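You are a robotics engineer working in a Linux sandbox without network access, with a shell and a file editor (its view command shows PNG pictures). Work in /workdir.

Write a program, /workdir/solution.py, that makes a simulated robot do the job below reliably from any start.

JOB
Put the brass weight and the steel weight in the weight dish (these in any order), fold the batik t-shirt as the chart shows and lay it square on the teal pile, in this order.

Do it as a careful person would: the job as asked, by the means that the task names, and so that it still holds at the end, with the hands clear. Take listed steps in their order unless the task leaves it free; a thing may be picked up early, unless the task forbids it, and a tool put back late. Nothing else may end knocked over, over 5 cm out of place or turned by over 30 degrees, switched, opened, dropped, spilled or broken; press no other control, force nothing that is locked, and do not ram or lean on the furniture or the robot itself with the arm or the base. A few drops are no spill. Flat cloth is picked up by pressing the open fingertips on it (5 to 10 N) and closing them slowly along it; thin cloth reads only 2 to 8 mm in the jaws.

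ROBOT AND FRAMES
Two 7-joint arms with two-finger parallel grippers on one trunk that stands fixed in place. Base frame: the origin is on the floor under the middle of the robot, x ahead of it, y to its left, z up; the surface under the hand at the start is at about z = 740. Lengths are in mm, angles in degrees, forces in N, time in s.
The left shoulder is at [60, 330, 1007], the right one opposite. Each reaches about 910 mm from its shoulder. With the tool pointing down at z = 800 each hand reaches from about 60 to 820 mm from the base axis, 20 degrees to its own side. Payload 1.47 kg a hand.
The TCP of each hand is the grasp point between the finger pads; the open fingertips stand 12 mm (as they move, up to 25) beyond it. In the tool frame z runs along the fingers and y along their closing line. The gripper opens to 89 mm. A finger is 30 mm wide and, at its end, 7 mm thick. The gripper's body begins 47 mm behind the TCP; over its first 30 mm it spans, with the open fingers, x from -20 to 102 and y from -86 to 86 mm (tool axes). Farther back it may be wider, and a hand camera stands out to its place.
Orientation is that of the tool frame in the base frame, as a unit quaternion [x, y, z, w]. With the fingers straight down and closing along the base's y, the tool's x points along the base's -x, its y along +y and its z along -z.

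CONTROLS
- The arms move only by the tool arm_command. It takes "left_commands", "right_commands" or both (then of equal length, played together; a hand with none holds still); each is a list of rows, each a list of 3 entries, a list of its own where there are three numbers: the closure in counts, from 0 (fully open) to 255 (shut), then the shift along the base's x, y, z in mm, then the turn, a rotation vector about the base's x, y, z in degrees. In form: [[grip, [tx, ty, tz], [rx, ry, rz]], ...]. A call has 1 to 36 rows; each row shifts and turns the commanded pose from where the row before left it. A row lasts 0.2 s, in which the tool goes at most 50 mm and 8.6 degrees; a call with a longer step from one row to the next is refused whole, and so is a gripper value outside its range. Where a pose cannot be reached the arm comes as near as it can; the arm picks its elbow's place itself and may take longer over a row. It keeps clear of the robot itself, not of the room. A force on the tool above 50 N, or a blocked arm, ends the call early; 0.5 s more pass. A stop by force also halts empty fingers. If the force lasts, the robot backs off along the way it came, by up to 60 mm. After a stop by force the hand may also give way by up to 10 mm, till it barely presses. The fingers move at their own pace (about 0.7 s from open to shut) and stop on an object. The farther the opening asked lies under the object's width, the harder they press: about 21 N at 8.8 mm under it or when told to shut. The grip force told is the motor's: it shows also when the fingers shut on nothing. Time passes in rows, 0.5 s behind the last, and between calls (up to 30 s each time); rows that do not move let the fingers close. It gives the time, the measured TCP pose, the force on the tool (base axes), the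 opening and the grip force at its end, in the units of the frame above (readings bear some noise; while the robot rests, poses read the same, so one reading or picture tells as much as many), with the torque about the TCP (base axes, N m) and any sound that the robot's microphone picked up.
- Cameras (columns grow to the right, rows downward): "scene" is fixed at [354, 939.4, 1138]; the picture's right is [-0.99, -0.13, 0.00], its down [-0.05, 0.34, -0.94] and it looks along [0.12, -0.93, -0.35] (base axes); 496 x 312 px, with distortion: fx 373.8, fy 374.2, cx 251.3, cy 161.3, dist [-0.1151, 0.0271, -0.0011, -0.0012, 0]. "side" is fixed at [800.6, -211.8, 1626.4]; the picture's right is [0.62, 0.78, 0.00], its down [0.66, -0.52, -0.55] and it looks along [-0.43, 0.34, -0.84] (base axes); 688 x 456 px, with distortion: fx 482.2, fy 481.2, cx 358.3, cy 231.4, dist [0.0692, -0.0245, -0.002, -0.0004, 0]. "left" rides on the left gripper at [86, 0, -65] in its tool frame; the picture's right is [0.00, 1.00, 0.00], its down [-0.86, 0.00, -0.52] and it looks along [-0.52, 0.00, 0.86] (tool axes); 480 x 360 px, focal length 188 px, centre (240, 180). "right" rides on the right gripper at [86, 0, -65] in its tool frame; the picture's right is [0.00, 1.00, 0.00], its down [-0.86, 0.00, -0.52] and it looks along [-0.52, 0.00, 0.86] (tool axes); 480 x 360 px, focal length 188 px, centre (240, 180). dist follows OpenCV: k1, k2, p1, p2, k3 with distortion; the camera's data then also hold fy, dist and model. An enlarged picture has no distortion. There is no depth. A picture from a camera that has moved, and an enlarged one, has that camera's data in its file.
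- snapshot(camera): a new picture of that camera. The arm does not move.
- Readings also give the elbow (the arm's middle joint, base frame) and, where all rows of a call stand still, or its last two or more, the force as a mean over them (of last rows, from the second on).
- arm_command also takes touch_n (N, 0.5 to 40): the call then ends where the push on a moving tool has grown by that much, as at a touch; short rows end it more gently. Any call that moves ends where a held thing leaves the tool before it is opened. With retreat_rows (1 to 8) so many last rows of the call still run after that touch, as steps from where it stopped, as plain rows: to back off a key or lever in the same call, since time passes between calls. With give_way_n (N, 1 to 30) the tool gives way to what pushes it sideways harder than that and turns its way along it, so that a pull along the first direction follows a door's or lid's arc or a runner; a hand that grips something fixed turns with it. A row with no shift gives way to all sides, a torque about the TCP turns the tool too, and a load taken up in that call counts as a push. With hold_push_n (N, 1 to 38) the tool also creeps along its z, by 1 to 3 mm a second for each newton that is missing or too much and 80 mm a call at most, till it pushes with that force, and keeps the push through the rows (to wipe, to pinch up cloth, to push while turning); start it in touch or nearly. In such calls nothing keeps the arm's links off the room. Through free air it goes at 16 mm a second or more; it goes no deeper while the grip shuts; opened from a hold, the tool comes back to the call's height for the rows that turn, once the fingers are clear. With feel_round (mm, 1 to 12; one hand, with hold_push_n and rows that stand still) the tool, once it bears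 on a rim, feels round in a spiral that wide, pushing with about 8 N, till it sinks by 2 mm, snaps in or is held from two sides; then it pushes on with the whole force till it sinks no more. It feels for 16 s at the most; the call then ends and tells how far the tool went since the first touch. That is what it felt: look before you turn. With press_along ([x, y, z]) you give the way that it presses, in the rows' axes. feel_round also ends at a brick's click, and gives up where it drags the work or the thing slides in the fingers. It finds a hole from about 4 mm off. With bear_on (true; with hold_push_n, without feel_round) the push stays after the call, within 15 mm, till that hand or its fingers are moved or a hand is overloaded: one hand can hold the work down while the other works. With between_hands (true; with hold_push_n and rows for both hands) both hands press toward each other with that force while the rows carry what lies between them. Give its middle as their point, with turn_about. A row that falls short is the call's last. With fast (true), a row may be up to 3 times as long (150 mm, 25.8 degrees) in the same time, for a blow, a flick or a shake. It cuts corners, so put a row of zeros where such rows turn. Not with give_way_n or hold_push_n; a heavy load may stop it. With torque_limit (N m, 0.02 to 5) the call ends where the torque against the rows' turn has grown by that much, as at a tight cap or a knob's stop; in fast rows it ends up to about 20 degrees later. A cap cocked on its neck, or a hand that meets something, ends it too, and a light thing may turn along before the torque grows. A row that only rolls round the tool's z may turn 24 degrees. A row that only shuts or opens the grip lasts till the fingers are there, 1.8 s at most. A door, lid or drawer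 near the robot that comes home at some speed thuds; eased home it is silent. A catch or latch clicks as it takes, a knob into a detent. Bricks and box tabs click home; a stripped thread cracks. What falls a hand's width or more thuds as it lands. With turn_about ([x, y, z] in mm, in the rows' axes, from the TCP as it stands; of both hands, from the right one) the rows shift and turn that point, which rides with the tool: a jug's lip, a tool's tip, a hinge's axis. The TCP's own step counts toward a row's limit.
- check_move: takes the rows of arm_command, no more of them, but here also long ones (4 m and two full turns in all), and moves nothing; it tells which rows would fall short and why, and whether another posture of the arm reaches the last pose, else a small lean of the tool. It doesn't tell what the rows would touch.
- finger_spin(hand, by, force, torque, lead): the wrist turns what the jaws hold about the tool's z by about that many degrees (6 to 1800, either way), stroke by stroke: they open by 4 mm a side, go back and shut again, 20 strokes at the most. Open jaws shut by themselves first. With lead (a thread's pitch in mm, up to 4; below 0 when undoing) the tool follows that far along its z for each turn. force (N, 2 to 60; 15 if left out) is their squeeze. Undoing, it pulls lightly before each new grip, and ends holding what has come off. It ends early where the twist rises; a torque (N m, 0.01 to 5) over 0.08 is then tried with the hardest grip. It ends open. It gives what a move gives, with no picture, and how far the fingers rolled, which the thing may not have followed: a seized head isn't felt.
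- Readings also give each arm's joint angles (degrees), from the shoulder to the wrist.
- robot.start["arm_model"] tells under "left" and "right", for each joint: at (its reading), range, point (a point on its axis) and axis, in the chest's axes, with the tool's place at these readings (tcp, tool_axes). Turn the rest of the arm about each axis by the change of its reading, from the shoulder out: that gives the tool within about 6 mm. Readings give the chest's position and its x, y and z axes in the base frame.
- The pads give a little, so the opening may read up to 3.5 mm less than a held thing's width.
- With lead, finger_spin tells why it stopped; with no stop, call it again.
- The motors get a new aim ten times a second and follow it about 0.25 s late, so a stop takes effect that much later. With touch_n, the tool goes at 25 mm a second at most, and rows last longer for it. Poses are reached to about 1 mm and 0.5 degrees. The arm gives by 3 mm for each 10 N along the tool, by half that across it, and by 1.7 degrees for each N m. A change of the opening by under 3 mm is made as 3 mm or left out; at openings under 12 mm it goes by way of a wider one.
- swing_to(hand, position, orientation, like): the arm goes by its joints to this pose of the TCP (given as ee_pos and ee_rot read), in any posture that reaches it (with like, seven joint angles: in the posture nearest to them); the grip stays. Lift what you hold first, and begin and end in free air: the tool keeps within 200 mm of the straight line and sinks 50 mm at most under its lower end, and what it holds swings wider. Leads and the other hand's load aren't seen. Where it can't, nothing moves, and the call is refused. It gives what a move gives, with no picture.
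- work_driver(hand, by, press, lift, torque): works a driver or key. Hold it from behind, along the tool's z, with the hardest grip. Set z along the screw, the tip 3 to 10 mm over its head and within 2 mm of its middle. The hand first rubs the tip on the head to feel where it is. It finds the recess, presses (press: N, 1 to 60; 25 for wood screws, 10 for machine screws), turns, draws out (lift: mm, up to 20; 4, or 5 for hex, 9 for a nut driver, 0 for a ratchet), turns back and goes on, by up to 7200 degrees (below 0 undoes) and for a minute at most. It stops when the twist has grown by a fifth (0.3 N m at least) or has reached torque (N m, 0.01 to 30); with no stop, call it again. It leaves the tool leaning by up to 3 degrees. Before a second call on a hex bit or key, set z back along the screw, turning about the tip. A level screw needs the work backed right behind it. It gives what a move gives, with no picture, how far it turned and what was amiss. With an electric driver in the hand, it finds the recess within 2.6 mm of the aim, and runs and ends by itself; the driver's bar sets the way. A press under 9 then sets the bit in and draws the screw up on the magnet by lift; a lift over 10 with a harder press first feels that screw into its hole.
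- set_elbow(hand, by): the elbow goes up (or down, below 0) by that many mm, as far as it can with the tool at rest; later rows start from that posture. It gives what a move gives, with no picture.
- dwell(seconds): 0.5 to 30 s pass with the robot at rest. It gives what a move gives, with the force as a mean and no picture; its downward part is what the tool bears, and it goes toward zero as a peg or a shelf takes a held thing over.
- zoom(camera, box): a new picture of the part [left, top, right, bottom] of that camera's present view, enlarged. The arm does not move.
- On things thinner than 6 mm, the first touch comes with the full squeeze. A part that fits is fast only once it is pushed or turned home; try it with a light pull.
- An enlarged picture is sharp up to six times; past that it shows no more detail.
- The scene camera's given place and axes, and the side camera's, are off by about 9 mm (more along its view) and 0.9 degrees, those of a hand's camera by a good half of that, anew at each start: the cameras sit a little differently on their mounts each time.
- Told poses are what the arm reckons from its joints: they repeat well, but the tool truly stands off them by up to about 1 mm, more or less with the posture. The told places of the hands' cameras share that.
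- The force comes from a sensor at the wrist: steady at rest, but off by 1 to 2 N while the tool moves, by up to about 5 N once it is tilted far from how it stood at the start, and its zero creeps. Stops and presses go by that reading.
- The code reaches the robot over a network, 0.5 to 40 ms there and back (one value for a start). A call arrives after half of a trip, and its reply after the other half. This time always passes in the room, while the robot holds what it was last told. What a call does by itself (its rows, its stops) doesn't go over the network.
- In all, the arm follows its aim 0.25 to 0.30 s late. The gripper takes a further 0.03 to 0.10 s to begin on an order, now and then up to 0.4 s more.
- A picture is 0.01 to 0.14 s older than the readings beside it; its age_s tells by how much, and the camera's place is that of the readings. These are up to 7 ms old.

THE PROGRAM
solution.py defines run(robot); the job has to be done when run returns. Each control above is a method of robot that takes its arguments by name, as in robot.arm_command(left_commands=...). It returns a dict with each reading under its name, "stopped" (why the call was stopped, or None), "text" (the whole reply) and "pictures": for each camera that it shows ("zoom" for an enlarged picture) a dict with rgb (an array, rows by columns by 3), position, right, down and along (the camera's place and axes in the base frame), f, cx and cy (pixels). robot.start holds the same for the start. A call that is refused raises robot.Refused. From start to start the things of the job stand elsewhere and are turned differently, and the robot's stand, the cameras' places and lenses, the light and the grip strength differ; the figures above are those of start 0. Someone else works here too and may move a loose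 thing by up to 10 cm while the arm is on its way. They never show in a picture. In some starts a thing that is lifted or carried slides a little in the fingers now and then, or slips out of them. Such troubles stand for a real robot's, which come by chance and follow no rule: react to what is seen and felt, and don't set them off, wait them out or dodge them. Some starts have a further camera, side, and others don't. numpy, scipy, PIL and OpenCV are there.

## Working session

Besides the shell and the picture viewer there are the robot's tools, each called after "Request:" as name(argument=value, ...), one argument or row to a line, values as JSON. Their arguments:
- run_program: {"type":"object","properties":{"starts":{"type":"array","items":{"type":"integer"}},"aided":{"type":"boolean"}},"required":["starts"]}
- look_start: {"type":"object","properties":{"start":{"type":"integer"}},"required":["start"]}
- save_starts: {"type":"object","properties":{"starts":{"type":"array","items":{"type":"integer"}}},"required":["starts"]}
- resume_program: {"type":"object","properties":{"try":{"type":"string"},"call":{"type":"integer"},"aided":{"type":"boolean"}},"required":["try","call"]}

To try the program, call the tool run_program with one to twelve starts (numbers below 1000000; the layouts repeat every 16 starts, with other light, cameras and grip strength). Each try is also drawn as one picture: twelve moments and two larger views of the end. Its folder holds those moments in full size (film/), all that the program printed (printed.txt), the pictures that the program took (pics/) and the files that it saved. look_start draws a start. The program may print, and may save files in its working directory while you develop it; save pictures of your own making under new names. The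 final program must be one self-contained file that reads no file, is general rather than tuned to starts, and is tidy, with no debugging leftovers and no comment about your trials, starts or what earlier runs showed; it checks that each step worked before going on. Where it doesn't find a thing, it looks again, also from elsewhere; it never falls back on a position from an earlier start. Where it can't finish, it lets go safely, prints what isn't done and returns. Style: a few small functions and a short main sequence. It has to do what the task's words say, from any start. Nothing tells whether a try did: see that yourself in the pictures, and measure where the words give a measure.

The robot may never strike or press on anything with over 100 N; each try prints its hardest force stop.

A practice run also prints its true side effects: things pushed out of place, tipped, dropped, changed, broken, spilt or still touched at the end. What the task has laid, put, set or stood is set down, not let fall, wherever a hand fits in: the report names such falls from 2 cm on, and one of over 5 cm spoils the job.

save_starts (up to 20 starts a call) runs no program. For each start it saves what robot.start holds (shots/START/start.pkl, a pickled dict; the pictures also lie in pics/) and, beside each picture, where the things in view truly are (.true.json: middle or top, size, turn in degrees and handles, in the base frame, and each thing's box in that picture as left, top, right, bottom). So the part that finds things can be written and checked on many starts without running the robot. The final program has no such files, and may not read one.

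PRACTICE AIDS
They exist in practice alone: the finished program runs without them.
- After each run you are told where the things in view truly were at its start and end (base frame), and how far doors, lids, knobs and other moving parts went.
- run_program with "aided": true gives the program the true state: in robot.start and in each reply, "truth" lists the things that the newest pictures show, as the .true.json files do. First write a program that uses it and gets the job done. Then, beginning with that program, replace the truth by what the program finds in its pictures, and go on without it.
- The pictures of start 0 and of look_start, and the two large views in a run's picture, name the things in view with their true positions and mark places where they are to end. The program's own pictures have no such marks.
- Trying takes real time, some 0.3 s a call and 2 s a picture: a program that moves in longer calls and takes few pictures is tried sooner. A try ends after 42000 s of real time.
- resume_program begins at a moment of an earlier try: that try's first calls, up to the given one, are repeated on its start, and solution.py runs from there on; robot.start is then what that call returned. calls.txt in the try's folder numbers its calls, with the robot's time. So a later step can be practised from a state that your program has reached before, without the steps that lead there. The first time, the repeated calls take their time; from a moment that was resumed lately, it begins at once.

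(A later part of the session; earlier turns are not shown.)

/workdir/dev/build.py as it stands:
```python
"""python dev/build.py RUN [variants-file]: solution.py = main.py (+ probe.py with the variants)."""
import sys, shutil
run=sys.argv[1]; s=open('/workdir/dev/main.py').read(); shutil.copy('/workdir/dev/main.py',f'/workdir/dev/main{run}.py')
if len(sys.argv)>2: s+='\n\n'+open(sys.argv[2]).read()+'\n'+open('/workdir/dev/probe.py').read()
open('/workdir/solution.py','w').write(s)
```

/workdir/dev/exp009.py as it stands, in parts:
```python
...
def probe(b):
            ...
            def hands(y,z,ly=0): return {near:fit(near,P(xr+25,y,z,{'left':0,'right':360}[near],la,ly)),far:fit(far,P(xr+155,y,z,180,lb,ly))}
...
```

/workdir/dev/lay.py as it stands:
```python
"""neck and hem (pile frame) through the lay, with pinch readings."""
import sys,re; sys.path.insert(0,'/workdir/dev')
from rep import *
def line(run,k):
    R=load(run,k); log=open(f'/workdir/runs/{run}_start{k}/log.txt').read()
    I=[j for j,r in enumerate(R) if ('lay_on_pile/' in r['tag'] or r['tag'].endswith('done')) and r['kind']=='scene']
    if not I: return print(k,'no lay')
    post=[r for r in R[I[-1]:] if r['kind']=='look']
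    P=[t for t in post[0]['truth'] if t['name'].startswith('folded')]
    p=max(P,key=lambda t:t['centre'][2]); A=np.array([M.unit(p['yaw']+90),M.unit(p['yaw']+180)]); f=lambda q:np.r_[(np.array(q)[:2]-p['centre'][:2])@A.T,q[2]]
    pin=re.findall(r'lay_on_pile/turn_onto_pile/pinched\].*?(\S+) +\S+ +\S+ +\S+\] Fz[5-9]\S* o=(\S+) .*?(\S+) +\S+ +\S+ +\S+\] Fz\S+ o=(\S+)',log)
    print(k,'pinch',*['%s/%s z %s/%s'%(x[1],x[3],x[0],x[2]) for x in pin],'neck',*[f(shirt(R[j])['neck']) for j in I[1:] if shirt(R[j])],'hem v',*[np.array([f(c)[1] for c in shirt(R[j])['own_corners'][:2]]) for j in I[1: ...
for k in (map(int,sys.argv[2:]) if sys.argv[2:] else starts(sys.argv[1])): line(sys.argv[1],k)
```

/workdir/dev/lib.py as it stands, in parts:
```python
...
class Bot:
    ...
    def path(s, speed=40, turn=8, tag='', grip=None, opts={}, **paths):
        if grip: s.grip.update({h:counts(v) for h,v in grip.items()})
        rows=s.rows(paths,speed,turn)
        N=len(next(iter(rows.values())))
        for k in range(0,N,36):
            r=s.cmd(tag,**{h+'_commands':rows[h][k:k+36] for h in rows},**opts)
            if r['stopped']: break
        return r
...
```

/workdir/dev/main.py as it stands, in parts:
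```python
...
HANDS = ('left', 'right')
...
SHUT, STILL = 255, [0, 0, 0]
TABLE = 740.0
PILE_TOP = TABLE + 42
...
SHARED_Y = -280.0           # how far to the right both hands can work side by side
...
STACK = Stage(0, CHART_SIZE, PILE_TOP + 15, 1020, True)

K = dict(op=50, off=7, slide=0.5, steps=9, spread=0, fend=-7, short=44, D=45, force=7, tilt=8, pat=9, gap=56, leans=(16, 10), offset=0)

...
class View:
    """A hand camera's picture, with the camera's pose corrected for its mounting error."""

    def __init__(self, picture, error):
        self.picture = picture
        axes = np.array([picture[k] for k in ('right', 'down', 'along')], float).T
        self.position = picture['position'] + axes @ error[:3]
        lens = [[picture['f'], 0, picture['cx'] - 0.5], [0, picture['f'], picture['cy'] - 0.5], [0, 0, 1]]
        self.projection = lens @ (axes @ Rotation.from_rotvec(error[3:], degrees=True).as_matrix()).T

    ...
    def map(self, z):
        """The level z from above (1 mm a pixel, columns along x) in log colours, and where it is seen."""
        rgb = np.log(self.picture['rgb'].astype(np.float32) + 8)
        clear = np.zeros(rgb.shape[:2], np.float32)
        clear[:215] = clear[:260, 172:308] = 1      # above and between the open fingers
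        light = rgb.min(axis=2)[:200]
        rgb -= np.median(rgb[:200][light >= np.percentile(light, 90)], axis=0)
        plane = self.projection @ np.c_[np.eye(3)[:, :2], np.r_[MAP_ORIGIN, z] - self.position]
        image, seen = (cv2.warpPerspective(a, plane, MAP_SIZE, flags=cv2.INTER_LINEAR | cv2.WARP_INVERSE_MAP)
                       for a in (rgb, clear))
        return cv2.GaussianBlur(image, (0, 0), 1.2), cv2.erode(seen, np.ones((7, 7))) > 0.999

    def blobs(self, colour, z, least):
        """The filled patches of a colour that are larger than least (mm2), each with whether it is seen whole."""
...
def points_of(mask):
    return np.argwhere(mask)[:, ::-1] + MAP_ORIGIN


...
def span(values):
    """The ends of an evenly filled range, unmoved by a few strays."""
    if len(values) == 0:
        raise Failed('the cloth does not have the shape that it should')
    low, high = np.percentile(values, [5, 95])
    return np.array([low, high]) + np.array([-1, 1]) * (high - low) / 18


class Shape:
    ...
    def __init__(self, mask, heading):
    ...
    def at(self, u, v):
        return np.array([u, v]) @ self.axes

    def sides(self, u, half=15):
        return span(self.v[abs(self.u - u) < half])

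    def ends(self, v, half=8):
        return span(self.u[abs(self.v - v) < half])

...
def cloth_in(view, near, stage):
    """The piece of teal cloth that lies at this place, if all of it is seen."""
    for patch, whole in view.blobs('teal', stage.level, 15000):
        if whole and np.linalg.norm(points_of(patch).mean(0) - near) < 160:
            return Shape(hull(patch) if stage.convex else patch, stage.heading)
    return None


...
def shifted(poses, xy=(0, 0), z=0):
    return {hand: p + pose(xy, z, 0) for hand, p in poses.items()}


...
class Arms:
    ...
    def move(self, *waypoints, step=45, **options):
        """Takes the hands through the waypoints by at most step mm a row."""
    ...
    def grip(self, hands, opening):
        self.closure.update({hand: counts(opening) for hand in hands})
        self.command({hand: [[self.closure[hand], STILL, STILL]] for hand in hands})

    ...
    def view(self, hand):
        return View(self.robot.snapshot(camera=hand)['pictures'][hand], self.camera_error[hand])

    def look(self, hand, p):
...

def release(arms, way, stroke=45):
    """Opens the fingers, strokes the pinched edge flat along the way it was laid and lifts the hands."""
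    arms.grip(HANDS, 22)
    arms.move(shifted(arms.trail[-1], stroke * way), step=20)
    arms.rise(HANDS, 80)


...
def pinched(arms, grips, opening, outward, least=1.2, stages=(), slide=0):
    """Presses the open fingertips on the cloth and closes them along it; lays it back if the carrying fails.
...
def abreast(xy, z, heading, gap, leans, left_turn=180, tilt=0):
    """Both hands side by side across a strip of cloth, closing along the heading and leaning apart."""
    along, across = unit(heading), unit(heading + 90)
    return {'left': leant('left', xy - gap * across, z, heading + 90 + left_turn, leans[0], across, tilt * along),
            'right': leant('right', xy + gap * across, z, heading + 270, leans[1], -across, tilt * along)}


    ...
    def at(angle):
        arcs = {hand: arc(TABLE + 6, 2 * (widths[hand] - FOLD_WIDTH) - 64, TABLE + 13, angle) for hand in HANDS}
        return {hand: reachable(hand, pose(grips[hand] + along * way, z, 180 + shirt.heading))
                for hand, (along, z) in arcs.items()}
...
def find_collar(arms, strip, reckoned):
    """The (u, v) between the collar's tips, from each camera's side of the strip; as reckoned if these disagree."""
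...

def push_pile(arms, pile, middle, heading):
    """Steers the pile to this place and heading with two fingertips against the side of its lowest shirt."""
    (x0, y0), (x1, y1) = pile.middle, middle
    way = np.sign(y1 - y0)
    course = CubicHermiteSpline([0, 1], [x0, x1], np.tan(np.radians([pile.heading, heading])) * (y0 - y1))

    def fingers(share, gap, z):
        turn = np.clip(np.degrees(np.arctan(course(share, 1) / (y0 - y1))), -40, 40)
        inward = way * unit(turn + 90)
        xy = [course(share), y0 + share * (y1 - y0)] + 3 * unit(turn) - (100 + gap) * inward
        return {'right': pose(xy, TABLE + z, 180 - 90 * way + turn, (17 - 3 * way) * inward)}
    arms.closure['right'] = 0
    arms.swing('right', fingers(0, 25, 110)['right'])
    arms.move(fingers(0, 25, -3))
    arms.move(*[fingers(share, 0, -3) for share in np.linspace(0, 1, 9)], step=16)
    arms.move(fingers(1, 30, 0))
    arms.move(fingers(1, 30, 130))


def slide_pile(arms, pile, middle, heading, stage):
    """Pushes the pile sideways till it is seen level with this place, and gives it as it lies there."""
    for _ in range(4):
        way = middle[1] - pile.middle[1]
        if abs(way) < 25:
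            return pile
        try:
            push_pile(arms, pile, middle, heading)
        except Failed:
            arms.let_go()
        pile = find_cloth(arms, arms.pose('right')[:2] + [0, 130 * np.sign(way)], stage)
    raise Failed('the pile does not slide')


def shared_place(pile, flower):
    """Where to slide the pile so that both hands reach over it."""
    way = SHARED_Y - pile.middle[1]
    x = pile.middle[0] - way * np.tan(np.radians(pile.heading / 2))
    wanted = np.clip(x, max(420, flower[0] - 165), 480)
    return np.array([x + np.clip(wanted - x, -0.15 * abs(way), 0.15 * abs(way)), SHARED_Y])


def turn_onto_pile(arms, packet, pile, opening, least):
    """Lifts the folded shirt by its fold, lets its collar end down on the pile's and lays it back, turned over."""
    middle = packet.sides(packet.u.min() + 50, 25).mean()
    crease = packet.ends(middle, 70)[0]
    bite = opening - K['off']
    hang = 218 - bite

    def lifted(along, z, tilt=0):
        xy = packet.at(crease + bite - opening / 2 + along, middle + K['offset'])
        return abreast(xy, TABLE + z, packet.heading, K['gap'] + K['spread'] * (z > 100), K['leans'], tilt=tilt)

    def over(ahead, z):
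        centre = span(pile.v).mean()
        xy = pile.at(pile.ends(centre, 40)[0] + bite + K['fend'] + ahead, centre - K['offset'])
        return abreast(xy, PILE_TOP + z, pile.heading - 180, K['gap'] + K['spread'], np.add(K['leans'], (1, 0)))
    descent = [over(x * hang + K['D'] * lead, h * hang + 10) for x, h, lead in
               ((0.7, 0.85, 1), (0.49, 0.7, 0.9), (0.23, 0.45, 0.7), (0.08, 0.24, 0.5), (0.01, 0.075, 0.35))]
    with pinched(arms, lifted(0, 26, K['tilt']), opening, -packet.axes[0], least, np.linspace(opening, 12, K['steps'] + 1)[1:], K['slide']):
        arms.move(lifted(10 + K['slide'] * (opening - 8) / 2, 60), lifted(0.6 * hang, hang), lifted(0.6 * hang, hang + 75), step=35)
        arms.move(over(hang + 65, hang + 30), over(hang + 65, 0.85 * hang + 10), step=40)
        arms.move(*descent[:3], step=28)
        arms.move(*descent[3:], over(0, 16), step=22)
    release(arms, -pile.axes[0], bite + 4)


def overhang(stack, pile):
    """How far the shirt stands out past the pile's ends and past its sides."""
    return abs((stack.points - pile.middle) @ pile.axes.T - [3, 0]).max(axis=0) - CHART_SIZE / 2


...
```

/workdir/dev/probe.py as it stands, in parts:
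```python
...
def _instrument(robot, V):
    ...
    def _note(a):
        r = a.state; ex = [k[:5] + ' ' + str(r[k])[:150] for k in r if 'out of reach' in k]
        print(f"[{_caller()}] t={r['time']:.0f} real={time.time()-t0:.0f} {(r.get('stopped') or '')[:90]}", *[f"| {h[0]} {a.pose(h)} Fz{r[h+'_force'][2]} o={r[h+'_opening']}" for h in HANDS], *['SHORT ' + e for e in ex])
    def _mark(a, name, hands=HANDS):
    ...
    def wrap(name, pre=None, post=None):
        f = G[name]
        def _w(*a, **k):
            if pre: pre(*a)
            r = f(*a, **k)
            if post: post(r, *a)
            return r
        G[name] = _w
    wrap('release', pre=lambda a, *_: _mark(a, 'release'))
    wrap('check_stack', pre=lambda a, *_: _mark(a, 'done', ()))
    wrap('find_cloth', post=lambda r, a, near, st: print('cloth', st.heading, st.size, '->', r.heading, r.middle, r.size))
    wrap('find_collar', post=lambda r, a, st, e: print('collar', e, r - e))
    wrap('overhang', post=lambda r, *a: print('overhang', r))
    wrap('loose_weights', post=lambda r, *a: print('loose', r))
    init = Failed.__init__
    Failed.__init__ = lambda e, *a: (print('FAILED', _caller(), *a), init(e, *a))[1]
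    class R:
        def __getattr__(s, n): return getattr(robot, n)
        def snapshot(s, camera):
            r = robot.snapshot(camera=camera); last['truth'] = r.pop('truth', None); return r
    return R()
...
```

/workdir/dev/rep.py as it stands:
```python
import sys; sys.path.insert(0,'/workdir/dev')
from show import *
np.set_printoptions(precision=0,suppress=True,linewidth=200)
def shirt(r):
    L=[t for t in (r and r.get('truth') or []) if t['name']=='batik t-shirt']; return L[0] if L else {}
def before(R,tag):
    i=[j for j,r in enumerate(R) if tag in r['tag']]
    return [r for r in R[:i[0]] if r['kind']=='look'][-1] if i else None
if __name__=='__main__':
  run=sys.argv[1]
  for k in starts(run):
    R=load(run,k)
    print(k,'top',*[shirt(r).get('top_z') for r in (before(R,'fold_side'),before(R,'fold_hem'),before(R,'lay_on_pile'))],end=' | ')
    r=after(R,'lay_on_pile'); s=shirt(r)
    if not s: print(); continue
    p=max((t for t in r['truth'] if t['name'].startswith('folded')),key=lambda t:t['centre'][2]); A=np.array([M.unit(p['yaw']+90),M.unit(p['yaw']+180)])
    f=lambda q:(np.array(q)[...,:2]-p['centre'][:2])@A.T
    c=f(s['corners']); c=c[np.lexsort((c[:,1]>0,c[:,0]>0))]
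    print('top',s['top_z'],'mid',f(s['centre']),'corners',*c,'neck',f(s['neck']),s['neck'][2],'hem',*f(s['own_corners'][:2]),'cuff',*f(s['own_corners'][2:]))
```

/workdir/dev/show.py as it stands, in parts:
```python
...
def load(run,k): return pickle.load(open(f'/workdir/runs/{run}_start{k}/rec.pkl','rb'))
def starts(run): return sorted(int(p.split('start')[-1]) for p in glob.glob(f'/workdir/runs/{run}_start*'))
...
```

View /tmp/d.png

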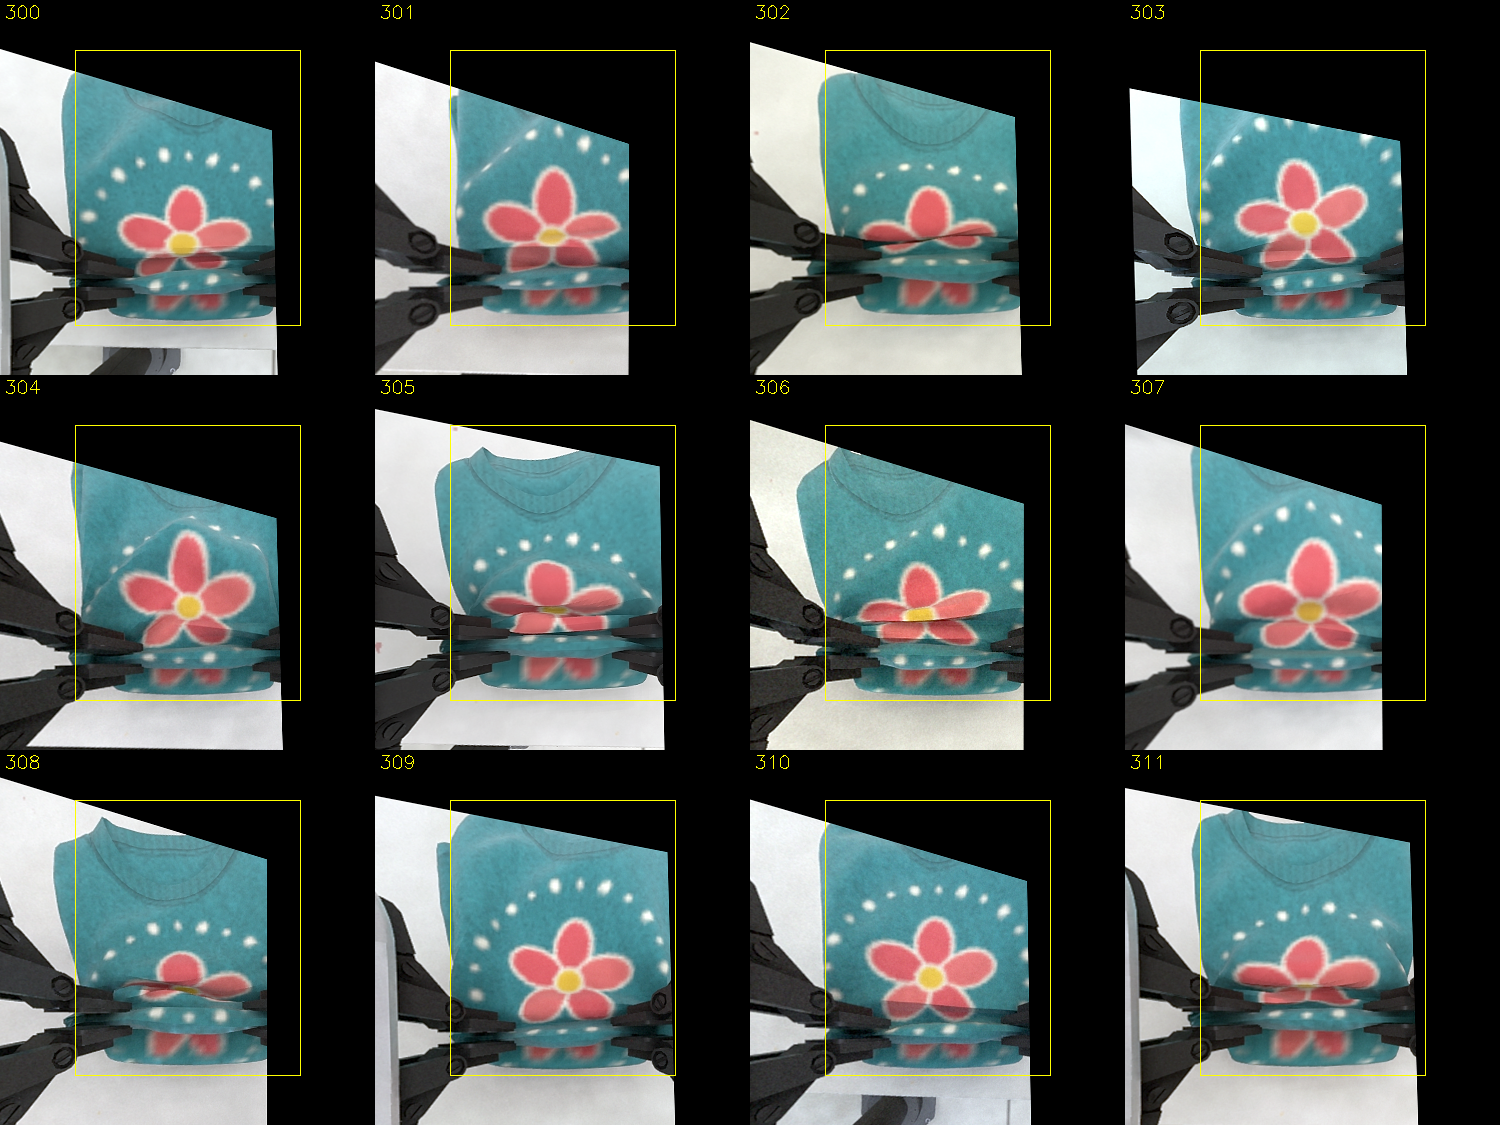

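```bash
cd /workdir; cat > dev/piles.py <<'E'
"""both pile shirts (dx, dy, dturn from home) at the shared place and at the end."""
import sys,re; sys.path.insert(0,'/workdir/dev')
from rep import *
run=sys.argv[1]
for k in starts(run):
    R=load(run,k); log=open(f'/workdir/runs/{run}_start{k}/log.txt').read()
    def g(r):
        P=sorted([t for t in r.get('truth') or [] if t['name'].startswith('folded')],key=lambda t:t['centre'][2]); return np.array([[*t['centre'][:2],t['yaw']+90] for t in P])
    L=[g(r) for r in R if r['kind']=='look']; L=[x for x in L if len(x)==2]
    S=[g(r) for r in R if r['kind']=='look' and r['tag']=='slide_pile']
    F=[l for l in log.splitlines() if 'push_pile]' in l]
    print(k,'home',L[0][1],'shared',*S[0],'end-home',*(L[-1]-L[0]),'n',len(S),'Fz',*[re.findall(r'Fz(\S+)',l)[1] for l in F[2::5]])
E
python dev/piles.py 021; grep -h "turn_onto_pile\] " runs/021_start30[0-7]/log.txt | awk 'NR%4==0' | grep -o "Fz[^ ]* o=[^ ]*" | paste - - 
```

```text
300 home [ 482. -565.   29.] shared [ 445. -275.    1.] [ 433. -278.    1.] end-home [2. 4. 4.] [1. 4. 0.] n 3 Fz -0.1 11.2
301 home [ 561. -534.   29.] shared [ 489. -276.    2.] [ 477. -279.    2.] end-home [1. 1. 3.] [-1.  3. -1.] n 5 Fz 4.5 8.1
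302 home [ 441. -425.  -19.] shared [ 472. -277.    1.] [ 462. -279.    1.] end-home [10. -2.  8.] [9. 1. 2.] n 2 Fz 5.6 7.5
303 home [ 550. -401.   22.] shared [ 517. -275.    3.] [ 506. -279.    2.] end-home [-6. -8.  0.] [-6. -2. -4.] n 3 Fz 1.5 3.1
304 home [ 345. -390.  -10.] shared [ 380. -276.    1.] [ 368. -279.    1.] end-home [-6. -3.  1.] [-6.  1. -1.] n 2 Fz 1.5 3.9
305 home [ 514. -592.   14.] shared [ 484. -276.    1.] [ 472. -279.    1.] end-home [10. 31. 10.] [14. 22.  2.] n 2 Fz 0.3 14.5
306 home [ 446. -546.  -18.] shared [ 490. -276.    1.] [ 479. -280.    2.] end-home [-2. -6.  0.] [ 0. -3. -5.] n 2 Fz 0.1 0.3
307 home [ 471. -434.  -25.] shared [ 489. -276.    2.] [ 477. -278.    2.] end-home [-7. -1.  3.] [-6.  4.  0.] n 2 Fz 4.0 3.1
308 home [ 358. -590.  -23.] shared [ 429. -276.    2.] [ 418. -279.    2.] end-home [35.  8. 15.] [28.  3.  3.] n 2 Fz 3.5 14.3
309 home [ 414. -432.   22.] shared [ 416. -276.    1.] [ 404. -279.    1.] end-home [-3. -5.  0.] [-5. -1. -1.] n 3 Fz 0.0 4.5
310 home [ 537. -445.   17.] shared [ 497. -276.    2.] [ 486. -279.    2.] end-home [-6. -7.  0.] [-8. -1. -1.] n 2 Fz 2.7 4.0
311 home [ 468. -449.   25.] shared [ 438. -277.    1.] [ 426. -280.    1.] end-home [11. 11.  2.] [10.  9. -2.] n 3 Fz -0.1 7.8
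Fz1.1 o=6.6	Fz1.8 o=7.4
Fz0.7 o=7.2	Fz0.9 o=7.2
Fz3.0 o=8.4	Fz2.1 o=8.7
Fz1.5 o=6.9	Fz0.6 o=6.9
Fz-0.1 o=7.7	Fz0.9 o=8.4
Fz3.5 o=8.3	Fz2.1 o=8.0
Fz2.4 o=6.7	Fz0.8 o=6.7
Fz1.7 o=7.1	Fz1.4 o=7.6
```

```bash
cd /workdir; python - <<'E'
s=open('dev/main.py').read()
def rep(a,b):
    global s
    assert s.count(a)==1,(a,s.count(a)); s=s.replace(a,b)
rep("""    def __init__(self, picture, error):
        self.picture = picture
""","""    def __init__(self, picture, error, shut=False):
        self.picture = picture
        self.clear = np.zeros(picture['rgb'].shape[:2], np.float32)     # what the fingers do not hide
        self.clear[:215] = 1
        self.clear[:260, np.r_[:180, 300:480] if shut else np.r_[172:308]] = 1
""")
rep("""        clear = np.zeros(rgb.shape[:2], np.float32)
        clear[:215] = clear[:260, 172:308] = 1      # above and between the open fingers
""","")
rep("for a in (rgb, clear))","for a in (rgb, self.clear))")
rep("""        return View(self.robot.snapshot(camera=hand)['pictures'][hand], self.camera_error[hand])
""","""        picture = self.robot.snapshot(camera=hand)['pictures'][hand]
        return View(picture, self.camera_error[hand], self.closure[hand] == SHUT)
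""")
rep("""def release(arms, way, stroke=45):
    \"\"\"Opens the fingers, strokes the pinched edge flat along the way it was laid and lifts the hands.\"\"\"
    arms.grip(HANDS, 22)
    arms.move(shifted(arms.trail[-1], stroke * way), step=20)
""","""def release(arms, way, stroke=45, opening=22, up=0):
    \"\"\"Opens the fingers, strokes the pinched edge flat along the way it was laid and lifts the hands.\"\"\"
    arms.grip(HANDS, opening)
    arms.move(shifted(arms.trail[-1], stroke * way, up), step=20)
""")
a=s.index("def turn_onto_pile"); b=s.index("def overhang")
s=s[:a]+'''def askew(view, pile):
    """By how much the held shirt is turned from square with the pile, going by its flower's two side petals."""
    petals = [pile.axes @ points_of(patch).mean(0) for patch, _ in view.blobs('red', STACK.level + 5, 300)]
    petals.sort(key=lambda petal: -petal[0])
    if len(petals) >= 3:
        du, dv = petals[1] - petals[2]
        if 45 < abs(dv) < 80 and abs(du / dv) < 0.25:
            return -np.degrees(du / dv)
    return 0


def turn_onto_pile(arms, packet, pile, opening, least):
    """Lifts the folded shirt by its fold, lays it back on the pile, turned over, and draws it square."""
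    middle = packet.sides(packet.u.min() + 50, 25).mean()
    crease = packet.ends(middle, 70)[0]
    bite = opening - K['off']
    hang = 218 - bite

    def lifted(along, z, tilt=0):
        xy = packet.at(crease + bite - opening / 2 + along, middle)
        return abreast(xy, TABLE + z, packet.heading, K['gap'] + K['spread'] * (z > 100), K['leans'], tilt=tilt)

    def over(ahead, z, turn=0):
        centre = span(pile.v).mean()
        xy = pile.at(pile.ends(centre, 40)[0] + bite + K['fend'] + ahead, centre)
        return abreast(xy, PILE_TOP + z, pile.heading - 180 + turn, K['gap'] + K['spread'], np.add(K['leans'], (1, 0)))
    descent = [over(x * hang + lead + K['D'], h * hang + 10) for x, h, lead in
               ((0.7, 0.85, 45), (0.49, 0.7, 40), (0.23, 0.45, 32), (0.08, 0.24, 34), (0, 0.08, 36))]
    with pinched(arms, lifted(0, 26, K['tilt']), opening, -packet.axes[0], least, np.linspace(opening, 12, K['steps'] + 1)[1:], K['slide']):
        arms.move(lifted(10 + K['slide'] * (opening - 8) / 2, 60), lifted(0.6 * hang, hang), lifted(0.6 * hang, hang + 75), step=35)
        arms.move(over(hang + 65, hang + 30), over(hang + 65, 0.85 * hang + 10), step=40)
        arms.move(*descent[:3], step=28)
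        arms.move(*descent[3:], step=22)
        turn = -np.clip(askew(arms.view('left'), pile), -K['most'], K['most'])
        arms.move(over(26 + K['D'], 24, turn), over(14, 22, turn), step=12)
        turn = np.clip(turn - K['again'] * askew(arms.view('left'), pile), -K['most'], K['most'])
        arms.move(over(0, K['zend'], turn), step=12)
    release(arms, -pile.axes[0], bite + 4, K['ro'], K['up'])


'''+s[b:]
rep("""K = dict(op=50, off=7, slide=0.5, steps=9, spread=0, fend=-7, short=44, D=45, force=7, tilt=8, pat=9, gap=56, leans=(16, 10), offset=0)""",
"""K = dict(op=50, off=7, slide=0.5, steps=9, spread=3, fend=-3, short=44, D=0, force=7, tilt=8, pat=12, gap=56, leans=(16, 10), most=9, again=0.5, zend=17, ro=22, up=0)""")
rep("""    (x0, y0), (x1, y1) = pile.middle, middle
    way = np.sign(y1 - y0)
""","""    (x0, y0), y1 = pile.middle, middle[1]
    way = np.sign(y1 - y0)
    heading = pile.heading + np.clip(heading - pile.heading, -0.4 * abs(y1 - y0), 0.4 * abs(y1 - y0))
    x1 = steered(pile, middle, heading, 0.2)
""")
rep("""def push_pile(""","""def steered(pile, middle, heading, freedom):
    \"\"\"The x nearest to this place's that a sideways push can end at, swerving by the share freedom of its way.\"\"\"
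    way = middle[1] - pile.middle[1]
    x = pile.middle[0] - way * np.tan(np.radians((pile.heading + heading) / 2))
    return x + np.clip(middle[0] - x, -freedom * abs(way), freedom * abs(way))


def push_pile(""")
rep("""    way = SHARED_Y - pile.middle[1]
    x = pile.middle[0] - way * np.tan(np.radians(pile.heading / 2))
    wanted = np.clip(x, max(420, flower[0] - 165), 480)
    return np.array([x + np.clip(wanted - x, -0.15 * abs(way), 0.15 * abs(way)), SHARED_Y])
""","""    wanted = np.clip(steered(pile, (0, SHARED_Y), 0, 0), max(420, flower[0] - 165), 480)
    return np.array([steered(pile, (wanted, SHARED_Y), 0, 0.15), SHARED_Y])
""")
rep("(17 - 3 * way) * inward)}","(15.5 - 1.5 * way) * inward)}")
rep("""    arms.move(fingers(0, 25, -3))
    arms.move(*[fingers(share, 0, -3) for share in np.linspace(0, 1, 9)], step=16)
    arms.move(fingers(1, 30, 0))
    arms.move(fingers(1, 30, 130))
""","""    arms.move(fingers(0, 25, -6))
    arms.move(*[fingers(share, 0, -6) for share in np.linspace(0, 1, 9)], step=16)
    arms.move(fingers(1, 30, 0))
    arms.move(fingers(1, 30, 130))
""")
rep("if abs(way) < 25:","if abs(way) < 20:")
open('dev/main.py','w').write(s)
p=open('dev/probe.py').read()
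p=p.replace("""Fz{r[h+'_force'][2]} o=""","""Fxy{r[h+'_force'][0]:.0f},{r[h+'_force'][1]:.0f} Fz{r[h+'_force'][2]} o=""")
p=p.replace("""    wrap('overhang',""","""    wrap('askew', post=lambda r, *a: print('askew %.1f' % r))
    wrap('overhang',""")
open('dev/probe.py','w').write(p)
E
cat > /tmp/t.py <<'E'
import sys,re; sys.path.insert(0,'/workdir/dev')
from rep import *
np.set_printoptions(precision=1,suppress=True,linewidth=200)
V=lambda r,s=False:M.View(r['pic'],r['err'],s)
run='021'
class A: pass
for k in starts(run):
    R=load(run,k); log=open(f'/workdir/runs/{run}_start{k}/log.txt').read()
    I=[j for j,r in enumerate(R) if 'lay_on_pile/' in r['tag'] and r['kind']!='look']
    r=[R[j] for j in I if R[j]['tag'].endswith('release') and R[j].get('hand')=='left'][-1]; t=shirt(R[I[-1]])
    sp=[x for x in R if x['tag']=='slide_pile'][0]; p=max([t for t in sp['truth'] if t['name'].startswith('folded')],key=lambda t:t['centre'][2])
    pile=M.cloth_in(V(sp),p['centre'][:2],M.PILE)
    st=before(R,'fold_hem'); strip=M.cloth_in(V(st),shirt(st)['centre'][:2],M.STRIP)
    C={x['hand']:x for x in R if 'find_collar' in x['tag']}; e=np.array(re.findall(r'collar \[(.*?)\]',log)[0].split(),float)
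    out=[]
    for s in (False,True):
        a=A(); a.view=lambda h:V(C[h],s); out.append(M.find_collar(a,strip,e)-e)
    print(k,'askew %.1f'%M.askew(V(r,True),pile),'neck v %.0f'%((np.array(t['neck'][:2])-pile.middle)@pile.axes[1]),'collar',*out)
E
python /tmp/t.py; cat dev/fake.py | head -60
```

```text
300 askew -2.6 neck v -5 collar [  6.6 -24.9] [  6.6 -25.2]
301 askew -2.4 neck v -6 collar [ 1.  -0.3] [ 1.  -0.2]
302 askew 0.0 neck v 2 collar [ 4.2 -1.2] [ 4.2 -1.3]
303 askew 6.5 neck v 21 collar [  1.  -10.3] [ 1.  -9.5]
304 askew -2.9 neck v -14 collar [-9.6 -2. ] [-9.6 -2.2]
305 askew 12.7 neck v 9 collar [ 8.2 -8. ] [ 8.2 -7.9]
306 askew 4.6 neck v 26 collar [-1.9 -7.9] [-1.9 -7.9]
307 askew 0.3 neck v 2 collar [-10.5  -5.5] [-10.5  -5.5]
308 askew 0.0 neck v 12 collar [  1.8 -18.5] [  1.8 -18.1]
309 askew -6.7 neck v -24 collar [ -2.2 -13.4] [ -2.2 -13.3]
310 askew -6.5 neck v -16 collar [1.3 1.2] [1.3 1.1]
311 askew 1.7 neck v 2 collar [-4.  -3.4] [-4.  -3.3]
"""Runs solution.py against a stand-in robot that replays recorded views (logic test only)."""
import sys,os,pickle,importlib.util,numpy as np,cv2
from scipy.spatial.transform import Rotation as Ro
sys.path.insert(0,'/workdir/dev')
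spec=importlib.util.spec_from_file_location('sol','/workdir/solution.py'); M=importlib.util.module_from_spec(spec); spec.loader.exec_module(M)
REC=pickle.load(open('/workdir/runs/020_start95/rec.pkl','rb')); L=[r for r in REC if r['kind']=='look']
def after(tag,n=0):
    i=[j for j,r in enumerate(REC) if tag in r['tag']][-1]; return [r for r in REC[i+1:] if r['kind']=='look'][n]
class Fake:
    class Refused(Exception): pass
    def __init__(s,fail=()):
        s.start=pickle.load(open('/workdir/shots/15/start.pkl','rb')); s.st={k:v for k,v in s.start.items() if k!='pictures'}; s.n=0; s.pinches=0; s.fail=list(fail); s.queue=None; s.yaw={}
    def set(s,h,p,R):
        s.st[h+'_ee_pos']=np.array(p); s.st[h+'_ee_rot']=R.as_quat()
    def wind(s,h,yaw):
        b=M.bearing(h,s.st[h+'_ee_pos']); s.st[h+'_joint angles']=[0]*6+[(yaw-b-180)*M.SIDE[h]]; s.yaw[h]=yaw
    def swing_to(s,hand,position,orientation,like):
        s.set(hand,position,Ro.from_quat(orientation)); s.st[hand+'_joint angles']=like; s.yaw[hand]=M.bearing(hand,np.array(position))+180+M.SIDE[hand]*like[6]; s.st['stopped']=None; return dict(s.st)
    def arm_command(s,left_commands=None,right_commands=None,**o):
        s.st['stopped']=None; s.st['time']+=1
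        for h,rows in (('left',left_commands),('right',right_commands)):
            if not rows: continue
            assert 1<=len(rows)<=36
            for g,t,r in rows:
                assert np.linalg.norm(t)<=50 and np.linalg.norm(r)<=8.6 and 0<=g<=255,(g,t,r)
                s.set(h,s.st[h+'_ee_pos']+np.array(t),Ro.from_rotvec(r,degrees=True)*Ro.from_quat(s.st[h+'_ee_rot'])); s.wind(h,s.yaw[h]+r[2])
            if g<255: s.st[h+'_opening']=89*(1-g/255)
            elif 'hold_push_n' in o: s.st[h+'_opening']=8.
            elif len(rows)==1 and s.st[h+'_opening']>30: s.st[h+'_opening']=20.
        if 'hold_push_n' in o:
            s.pinches+=1
            if s.fail and s.fail[0]==s.pinches: s.fail.pop(0); s.pinches-=1; s.st['left_opening']=0.3
        return dict(s.st)
    def zoom(s,camera,box): return dict(pictures=dict(zoom=s.start['pictures']['scene']))
    def snapshot(s,camera):
        import traceback
        names=[f.name for f in traceback.extract_stack()]
        if '_mark' in names: return dict(pictures={camera:L[0]['pic']})
        if 'fold_shirt' not in names and 'stack_shirt' not in names:
            s.n+=1; return dict(pictures={camera:L[s.n-1]['pic']})
        if 'find_collar' in names:
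            r=after('fold_side'); v=M.View(r['pic'],r['err']); R=Ro.from_quat(s.st[camera+'_ee_rot'])
            pic=dict(r['pic'],position=s.st[camera+'_ee_pos']+R.apply([86,0,-65]),right=R.apply([0,1,0]),down=R.apply([-.8563,0,-.5165]),along=R.apply([-.5165,0,.8563]))
            w=M.View(pic,[x['err'] for x in L if x['hand']==camera][-1]); H=lambda V,d:V.projection@np.c_[np.eye(3)[:,:2],np.r_[d,746]-V.position]
            pic['rgb']=cv2.warpPerspective(r['pic']['rgb'],H(w,[-12,70])@np.linalg.inv(H(v,[0,0])),(480,360),borderValue=(200,200,200)); cv2.imwrite('/tmp/c_'+camera+'.png',pic['rgb'][:,:,::-1]); return dict(pictures={camera:pic})
        if 'stack_shirt' in names:
            y=s.st['right_ee_pos'][1]
            r=after('fold_hem',3) if y>-150 else after('fold_hem',1) if y<-340 else after('fold_hem',2) if s.pinches<4 else after('lay_on_pile')
        else: r=[[x for x in REC[:[j for j,q in enumerate(REC) if 'turn_face' in q['tag']][0]] if x['kind']=='look'][-1],after('turn_face_down'),after('fold_side'),after('fold_hem',3)][s.pinches]
        return dict(pictures={camera:r['pic']})
os.makedirs('/tmp/fake_start300',exist_ok=True); os.chdir('/tmp/fake_start300'); open('log.txt','w')
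M.run(Fake([int(a) for a in sys.argv[1:]]))
```

```bash
cd /workdir; python - <<'E'
s=open('dev/main.py').read()
a=s.index("    petals = [pile.axes @ points_of(patch).mean(0) for patch, _ in view.blobs('red', STACK.level + 5, 300)]"); b=s.index("def turn_onto_pile")
s=s[:a]+'''    petals = [points_of(patch) @ pile.axes.T for patch, _ in view.blobs('red', STACK.level + 5, 300)]
    pair = sorted(petals, key=lambda petal: -petal[:, 0].mean())[1:3]
    if len(pair) == 2 and max(map(len, pair)) < 1.5 * min(map(len, pair)):
        du, dv = pair[0].mean(0) - pair[1].mean(0)
        if 45 < abs(dv) < 80 and abs(du / dv) < 0.25:
            return -np.degrees(du / dv)
    return 0


'''+s[b:]
open('dev/main.py','w').write(s)
E
python /tmp/t.py | cut -c1-30
cat > /tmp/v.py <<'E'
VARIANTS={312:dict(spread=3),313:dict(spread=5,ro=28),314:dict(spread=7,up=10),315:dict(spread=3,ro=28,D=12),316:dict(spread=5,up=10,D=12),317:dict(spread=7,D=12),
318:dict(spread=3,up=10),319:dict(spread=5),320:dict(spread=7,ro=28),321:dict(spread=0,ro=34,D=12),322:dict(spread=5,ro=28,up=8,op=54,D=12),323:dict(spread=3,ro=34,op=54)}
E
python dev/build.py 022 /tmp/v.py; python dev/fake.py; tail -42 /tmp/fake_start300/log.txt | cut -c1-200
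```

```text
300 askew -2.6 neck v -5 colla
301 askew 0.0 neck v -6 collar
302 askew 0.0 neck v 2 collar 
303 askew 6.5 neck v 21 collar
304 askew -2.9 neck v -14 coll
305 askew 12.7 neck v 9 collar
306 askew 4.6 neck v 26 collar
307 askew 0.3 neck v 2 collar 
308 askew 0.0 neck v 12 collar
309 askew -6.7 neck v -24 coll
310 askew -6.5 neck v -16 coll
311 askew 1.7 neck v 2 collar 
[] t=66 real=24  | l [340. 480. 960. 180.  -0.   0.] Fxy0,0 Fz0.0 o=21.988235294117647 | r [ 411. -400. 1080.  180.   15.    0.] Fxy0,0 Fz0.0 o=89.0
cloth 0 [220 180] -> 22.5 [ 547.6 -401.4] [220.7 182.6]
[] t=67 real=24  | l [340. 480. 960. 180.  -0.   0.] Fxy0,0 Fz0.0 o=21.988235294117647 | r [ 488.5 -401.4  990.   180.    15.    -0. ] Fxy0,0 Fz0.0 o=89.0
cloth 0 [220 180] -> 22.5 [ 547.6 -401.4] [220.7 182.6]
[slide_pile/push_pile] t=67 real=24  | l [340. 480. 960. 180.  -0.   0.] Fxy0,0 Fz0.0 o=21.988235294117647 | r [ 598.2 -515.7  850.   112.5   -5.4   12.9] Fxy0,0 Fz0.0 o=89.0
[slide_pile/push_pile] t=68 real=24  | l [340. 480. 960. 180.  -0.   0.] Fxy0,0 Fz0.0 o=21.988235294117647 | r [ 598.2 -515.7  734.   112.5   -5.4   12.9] Fxy0,0 Fz0.0 o=89.0
[slide_pile/push_pile] t=69 real=24  | l [340. 480. 960. 180.  -0.   0.] Fxy0,0 Fz0.0 o=21.988235294117647 | r [ 508.3 -380.   734.    90.     0.    14. ] Fxy0,0 Fz0.0 o=89.0
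[slide_pile/push_pile] t=70 real=24  | l [340. 480. 960. 180.  -0.   0.] Fxy0,0 Fz0.0 o=21.988235294117647 | r [ 508.3 -410.   740.    90.     0.    14. ] Fxy0,0 Fz0.0 o=89.0
[slide_pile/push_pile] t=71 real=24  | l [340. 480. 960. 180.  -0.   0.] Fxy0,0 Fz0.0 o=21.988235294117647 | r [ 508.3 -410.   870.    90.     0.    14. ] Fxy0,0 Fz0.0 o=89.0
[slide_pile] t=72 real=24  | l [340. 480. 960. 180.  -0.   0.] Fxy0,0 Fz0.0 o=21.988235294117647 | r [ 449.2 -280.   990.   180.    15.    -0. ] Fxy0,0 Fz0.0 o=89.0
cloth 0 [220 180] -> 3.5 [ 502.9 -276.9] [220.3 182.1]
[lay_on_pile] t=73 real=24  | l [340. 480. 960. 180.  -0.   0.] Fxy0,0 Fz0.0 o=21.988235294117647 | r [371.2 -24.2 960.  180.   15.   -0. ] Fxy0,0 Fz0.0 o=89.0
cloth -90 (225, 192) -> -90.75 [430.3 -24.2] [229.5 190.9]
[lay_on_pile/turn_onto_pile/pinched] t=73 real=25  | l [340. 480. 960. 180.  -0.   0.] Fxy0,0 Fz0.0 o=21.988235294117647 | r [487.6   5.1 888.6 179.2 -10.1  -7.9] Fxy0,0 Fz0.0 o=89.0
[lay_on_pile/turn_onto_pile/pinched] t=73 real=25  | l [375.6 126.6 890.1 179.2  15.9  -8.2] Fxy0,0 Fz0.0 o=21.988235294117647 | r [487.6   5.1 888.6 179.2 -10.1  -7.9] Fxy0,0 Fz0.0 o=89.0
[lay_on_pile/turn_onto_pile/pinched] t=74 real=25  | l [375.6  66.6 770.1 179.2  15.9  -8.2] Fxy0,0 Fz0.0 o=49.90980392156863 | r [487.6  65.1 768.6 179.2 -10.1  -7.9] Fxy0,0 Fz0.0 o=49.90980392156863
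[lay_on_pile/turn_onto_pile/pinched] t=75 real=25  | l [375.5  56.1 770.1 179.2  15.9  -8.2] Fxy0,0 Fz0.0 o=8.0 | r [487.5  54.6 768.6 179.2 -10.1  -7.9] Fxy0,0 Fz0.0 o=8.0
[lay_on_pile/turn_onto_pile] t=76 real=25  | l [371.2 -38.4 994.1 179.2  16.   -0.2] Fxy0,0 Fz0.0 o=8.0 | r [489.2 -39.9 992.6 179.2 -10.    0.1] Fxy0,0 Fz0.0 o=8.0
[lay_on_pile/turn_onto_pile] t=77 real=25  | l [ 670.2 -207.6  945.1   93.5   13.8  -28.2] Fxy0,0 Fz0.0 o=8.0 | r [ 677.4 -325.4  943.4   93.5   -0.6   10. ] Fxy0,0 Fz0.0 o=8.0
[lay_on_pile/turn_onto_pile] t=78 real=25  | l [ 502.7 -217.8  875.1   93.5    1.   -17. ] Fxy0,0 Fz0.0 o=8.0 | r [ 509.9 -335.6  873.4   93.5   -0.6   10. ] Fxy0,0 Fz0.0 o=8.0
[lay_on_pile/turn_onto_pile] t=79 real=25  | l [ 466.6 -220.   810.4   93.5    1.   -17. ] Fxy0,0 Fz0.0 o=8.0 | r [ 473.8 -337.8  808.6   93.5   -0.6   10. ] Fxy0,0 Fz0.0 o=8.0
askew 0.0
[lay_on_pile/turn_onto_pile] t=80 real=25  | l [ 444.6 -221.4  808.4   93.5    1.   -17. ] Fxy0,0 Fz0.0 o=8.0 | r [ 451.8 -339.2  806.6   93.5   -0.6   10. ] Fxy0,0 Fz0.0 o=8.0
askew 0.0
[lay_on_pile/turn_onto_pile] t=81 real=25  | l [ 430.6 -222.2  803.4   93.5    1.   -17. ] Fxy0,0 Fz0.0 o=8.0 | r [ 437.8 -340.   801.6   93.5   -0.6   10. ] Fxy0,0 Fz0.0 o=8.0
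[lay_on_pile/turn_onto_pile/release/grip] t=82 real=25  | l [ 430.6 -222.2  803.4   93.5    1.   -17. ] Fxy0,0 Fz0.0 o=21.988235294117647 | r [ 437.8 -340.   801.6   93.5   -0.6   10. ] Fxy0,0 Fz0.0 o
[lay_on_pile/turn_onto_pile/release] t=83 real=25  | l [ 383.7 -225.1  803.4   93.5    1.   -17. ] Fxy0,0 Fz0.0 o=21.988235294117647 | r [ 390.9 -342.9  801.6   93.5   -0.6   10. ] Fxy0,0 Fz0.0 o=21.9
[lay_on_pile/turn_onto_pile/release/rise] t=84 real=25  | l [ 383.7 -225.1  883.4   93.5    1.   -17. ] Fxy0,0 Fz0.0 o=21.988235294117647 | r [ 390.9 -342.9  881.6   93.5   -0.6   10. ] Fxy0,0 Fz0.0 o
[check_stack/park] t=84 real=25  | l [340. 480. 960. 180.  -0.   0.] Fxy0,0 Fz0.0 o=21.988235294117647 | r [ 390.9 -342.9  881.6   93.5   -0.6   10. ] Fxy0,0 Fz0.0 o=21.988235294117647
[check_stack] t=85 real=25  | l [340. 480. 960. 180.  -0.   0.] Fxy0,0 Fz0.0 o=21.988235294117647 | r [ 443.9 -276.9 1020.   180.    15.    -0. ] Fxy0,0 Fz0.0 o=89.0
cloth 0 [220 180] -> 1.75 [ 496.9 -272.9] [224.9 191.3]
overhang [11.2  9.2]
overhang [11.2  9.2]
[] t=86 real=26  | l [340. 480. 960. 180.  -0.   0.] Fxy0,0 Fz0.0 o=21.988235294117647 | r [ 443.9 -276.9 1020.   180.    15.     0. ] Fxy0,0 Fz0.0 o=89.0
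cloth 0 [220 180] -> 1.75 [ 496.9 -272.9] [224.9 191.3]
[slide_pile/push_pile] t=86 real=26  | l [340. 480. 960. 180.  -0.   0.] Fxy0,0 Fz0.0 o=21.988235294117647 | r [ 496.1 -147.8  850.   271.8    0.5  -17. ] Fxy0,0 Fz0.0 o=89.0
[slide_pile/push_pile] t=87 real=26  | l [340. 480. 960. 180.  -0.   0.] Fxy0,0 Fz0.0 o=21.988235294117647 | r [ 496.1 -147.8  734.   271.8    0.5  -17. ] Fxy0,0 Fz0.0 o=89.0
[slide_pile/push_pile] t=88 real=26  | l [340. 480. 960. 180.  -0.   0.] Fxy0,0 Fz0.0 o=21.988235294117647 | r [ 512.1 -307.9  734.   292.5    6.5  -15.7] Fxy0,0 Fz0.0 o=89.0
[slide_pile/push_pile] t=89 real=26  | l [340. 480. 960. 180.  -0.   0.] Fxy0,0 Fz0.0 o=21.988235294117647 | r [ 500.7 -280.2  740.   292.5    6.5  -15.7] Fxy0,0 Fz0.0 o=89.0
[slide_pile/push_pile] t=90 real=26  | l [340. 480. 960. 180.  -0.   0.] Fxy0,0 Fz0.0 o=21.988235294117647 | r [ 500.7 -280.2  870.   292.5    6.5  -15.7] Fxy0,0 Fz0.0 o=89.0
[slide_pile] t=91 real=26  | l [340. 480. 960. 180.  -0.   0.] Fxy0,0 Fz0.0 o=21.988235294117647 | r [ 441.6 -410.2 1020.   180.    15.     0. ] Fxy0,0 Fz0.0 o=89.0
cloth 0 [220 180] -> 22.5 [ 547.1 -401.5] [204.1 168.8]
```

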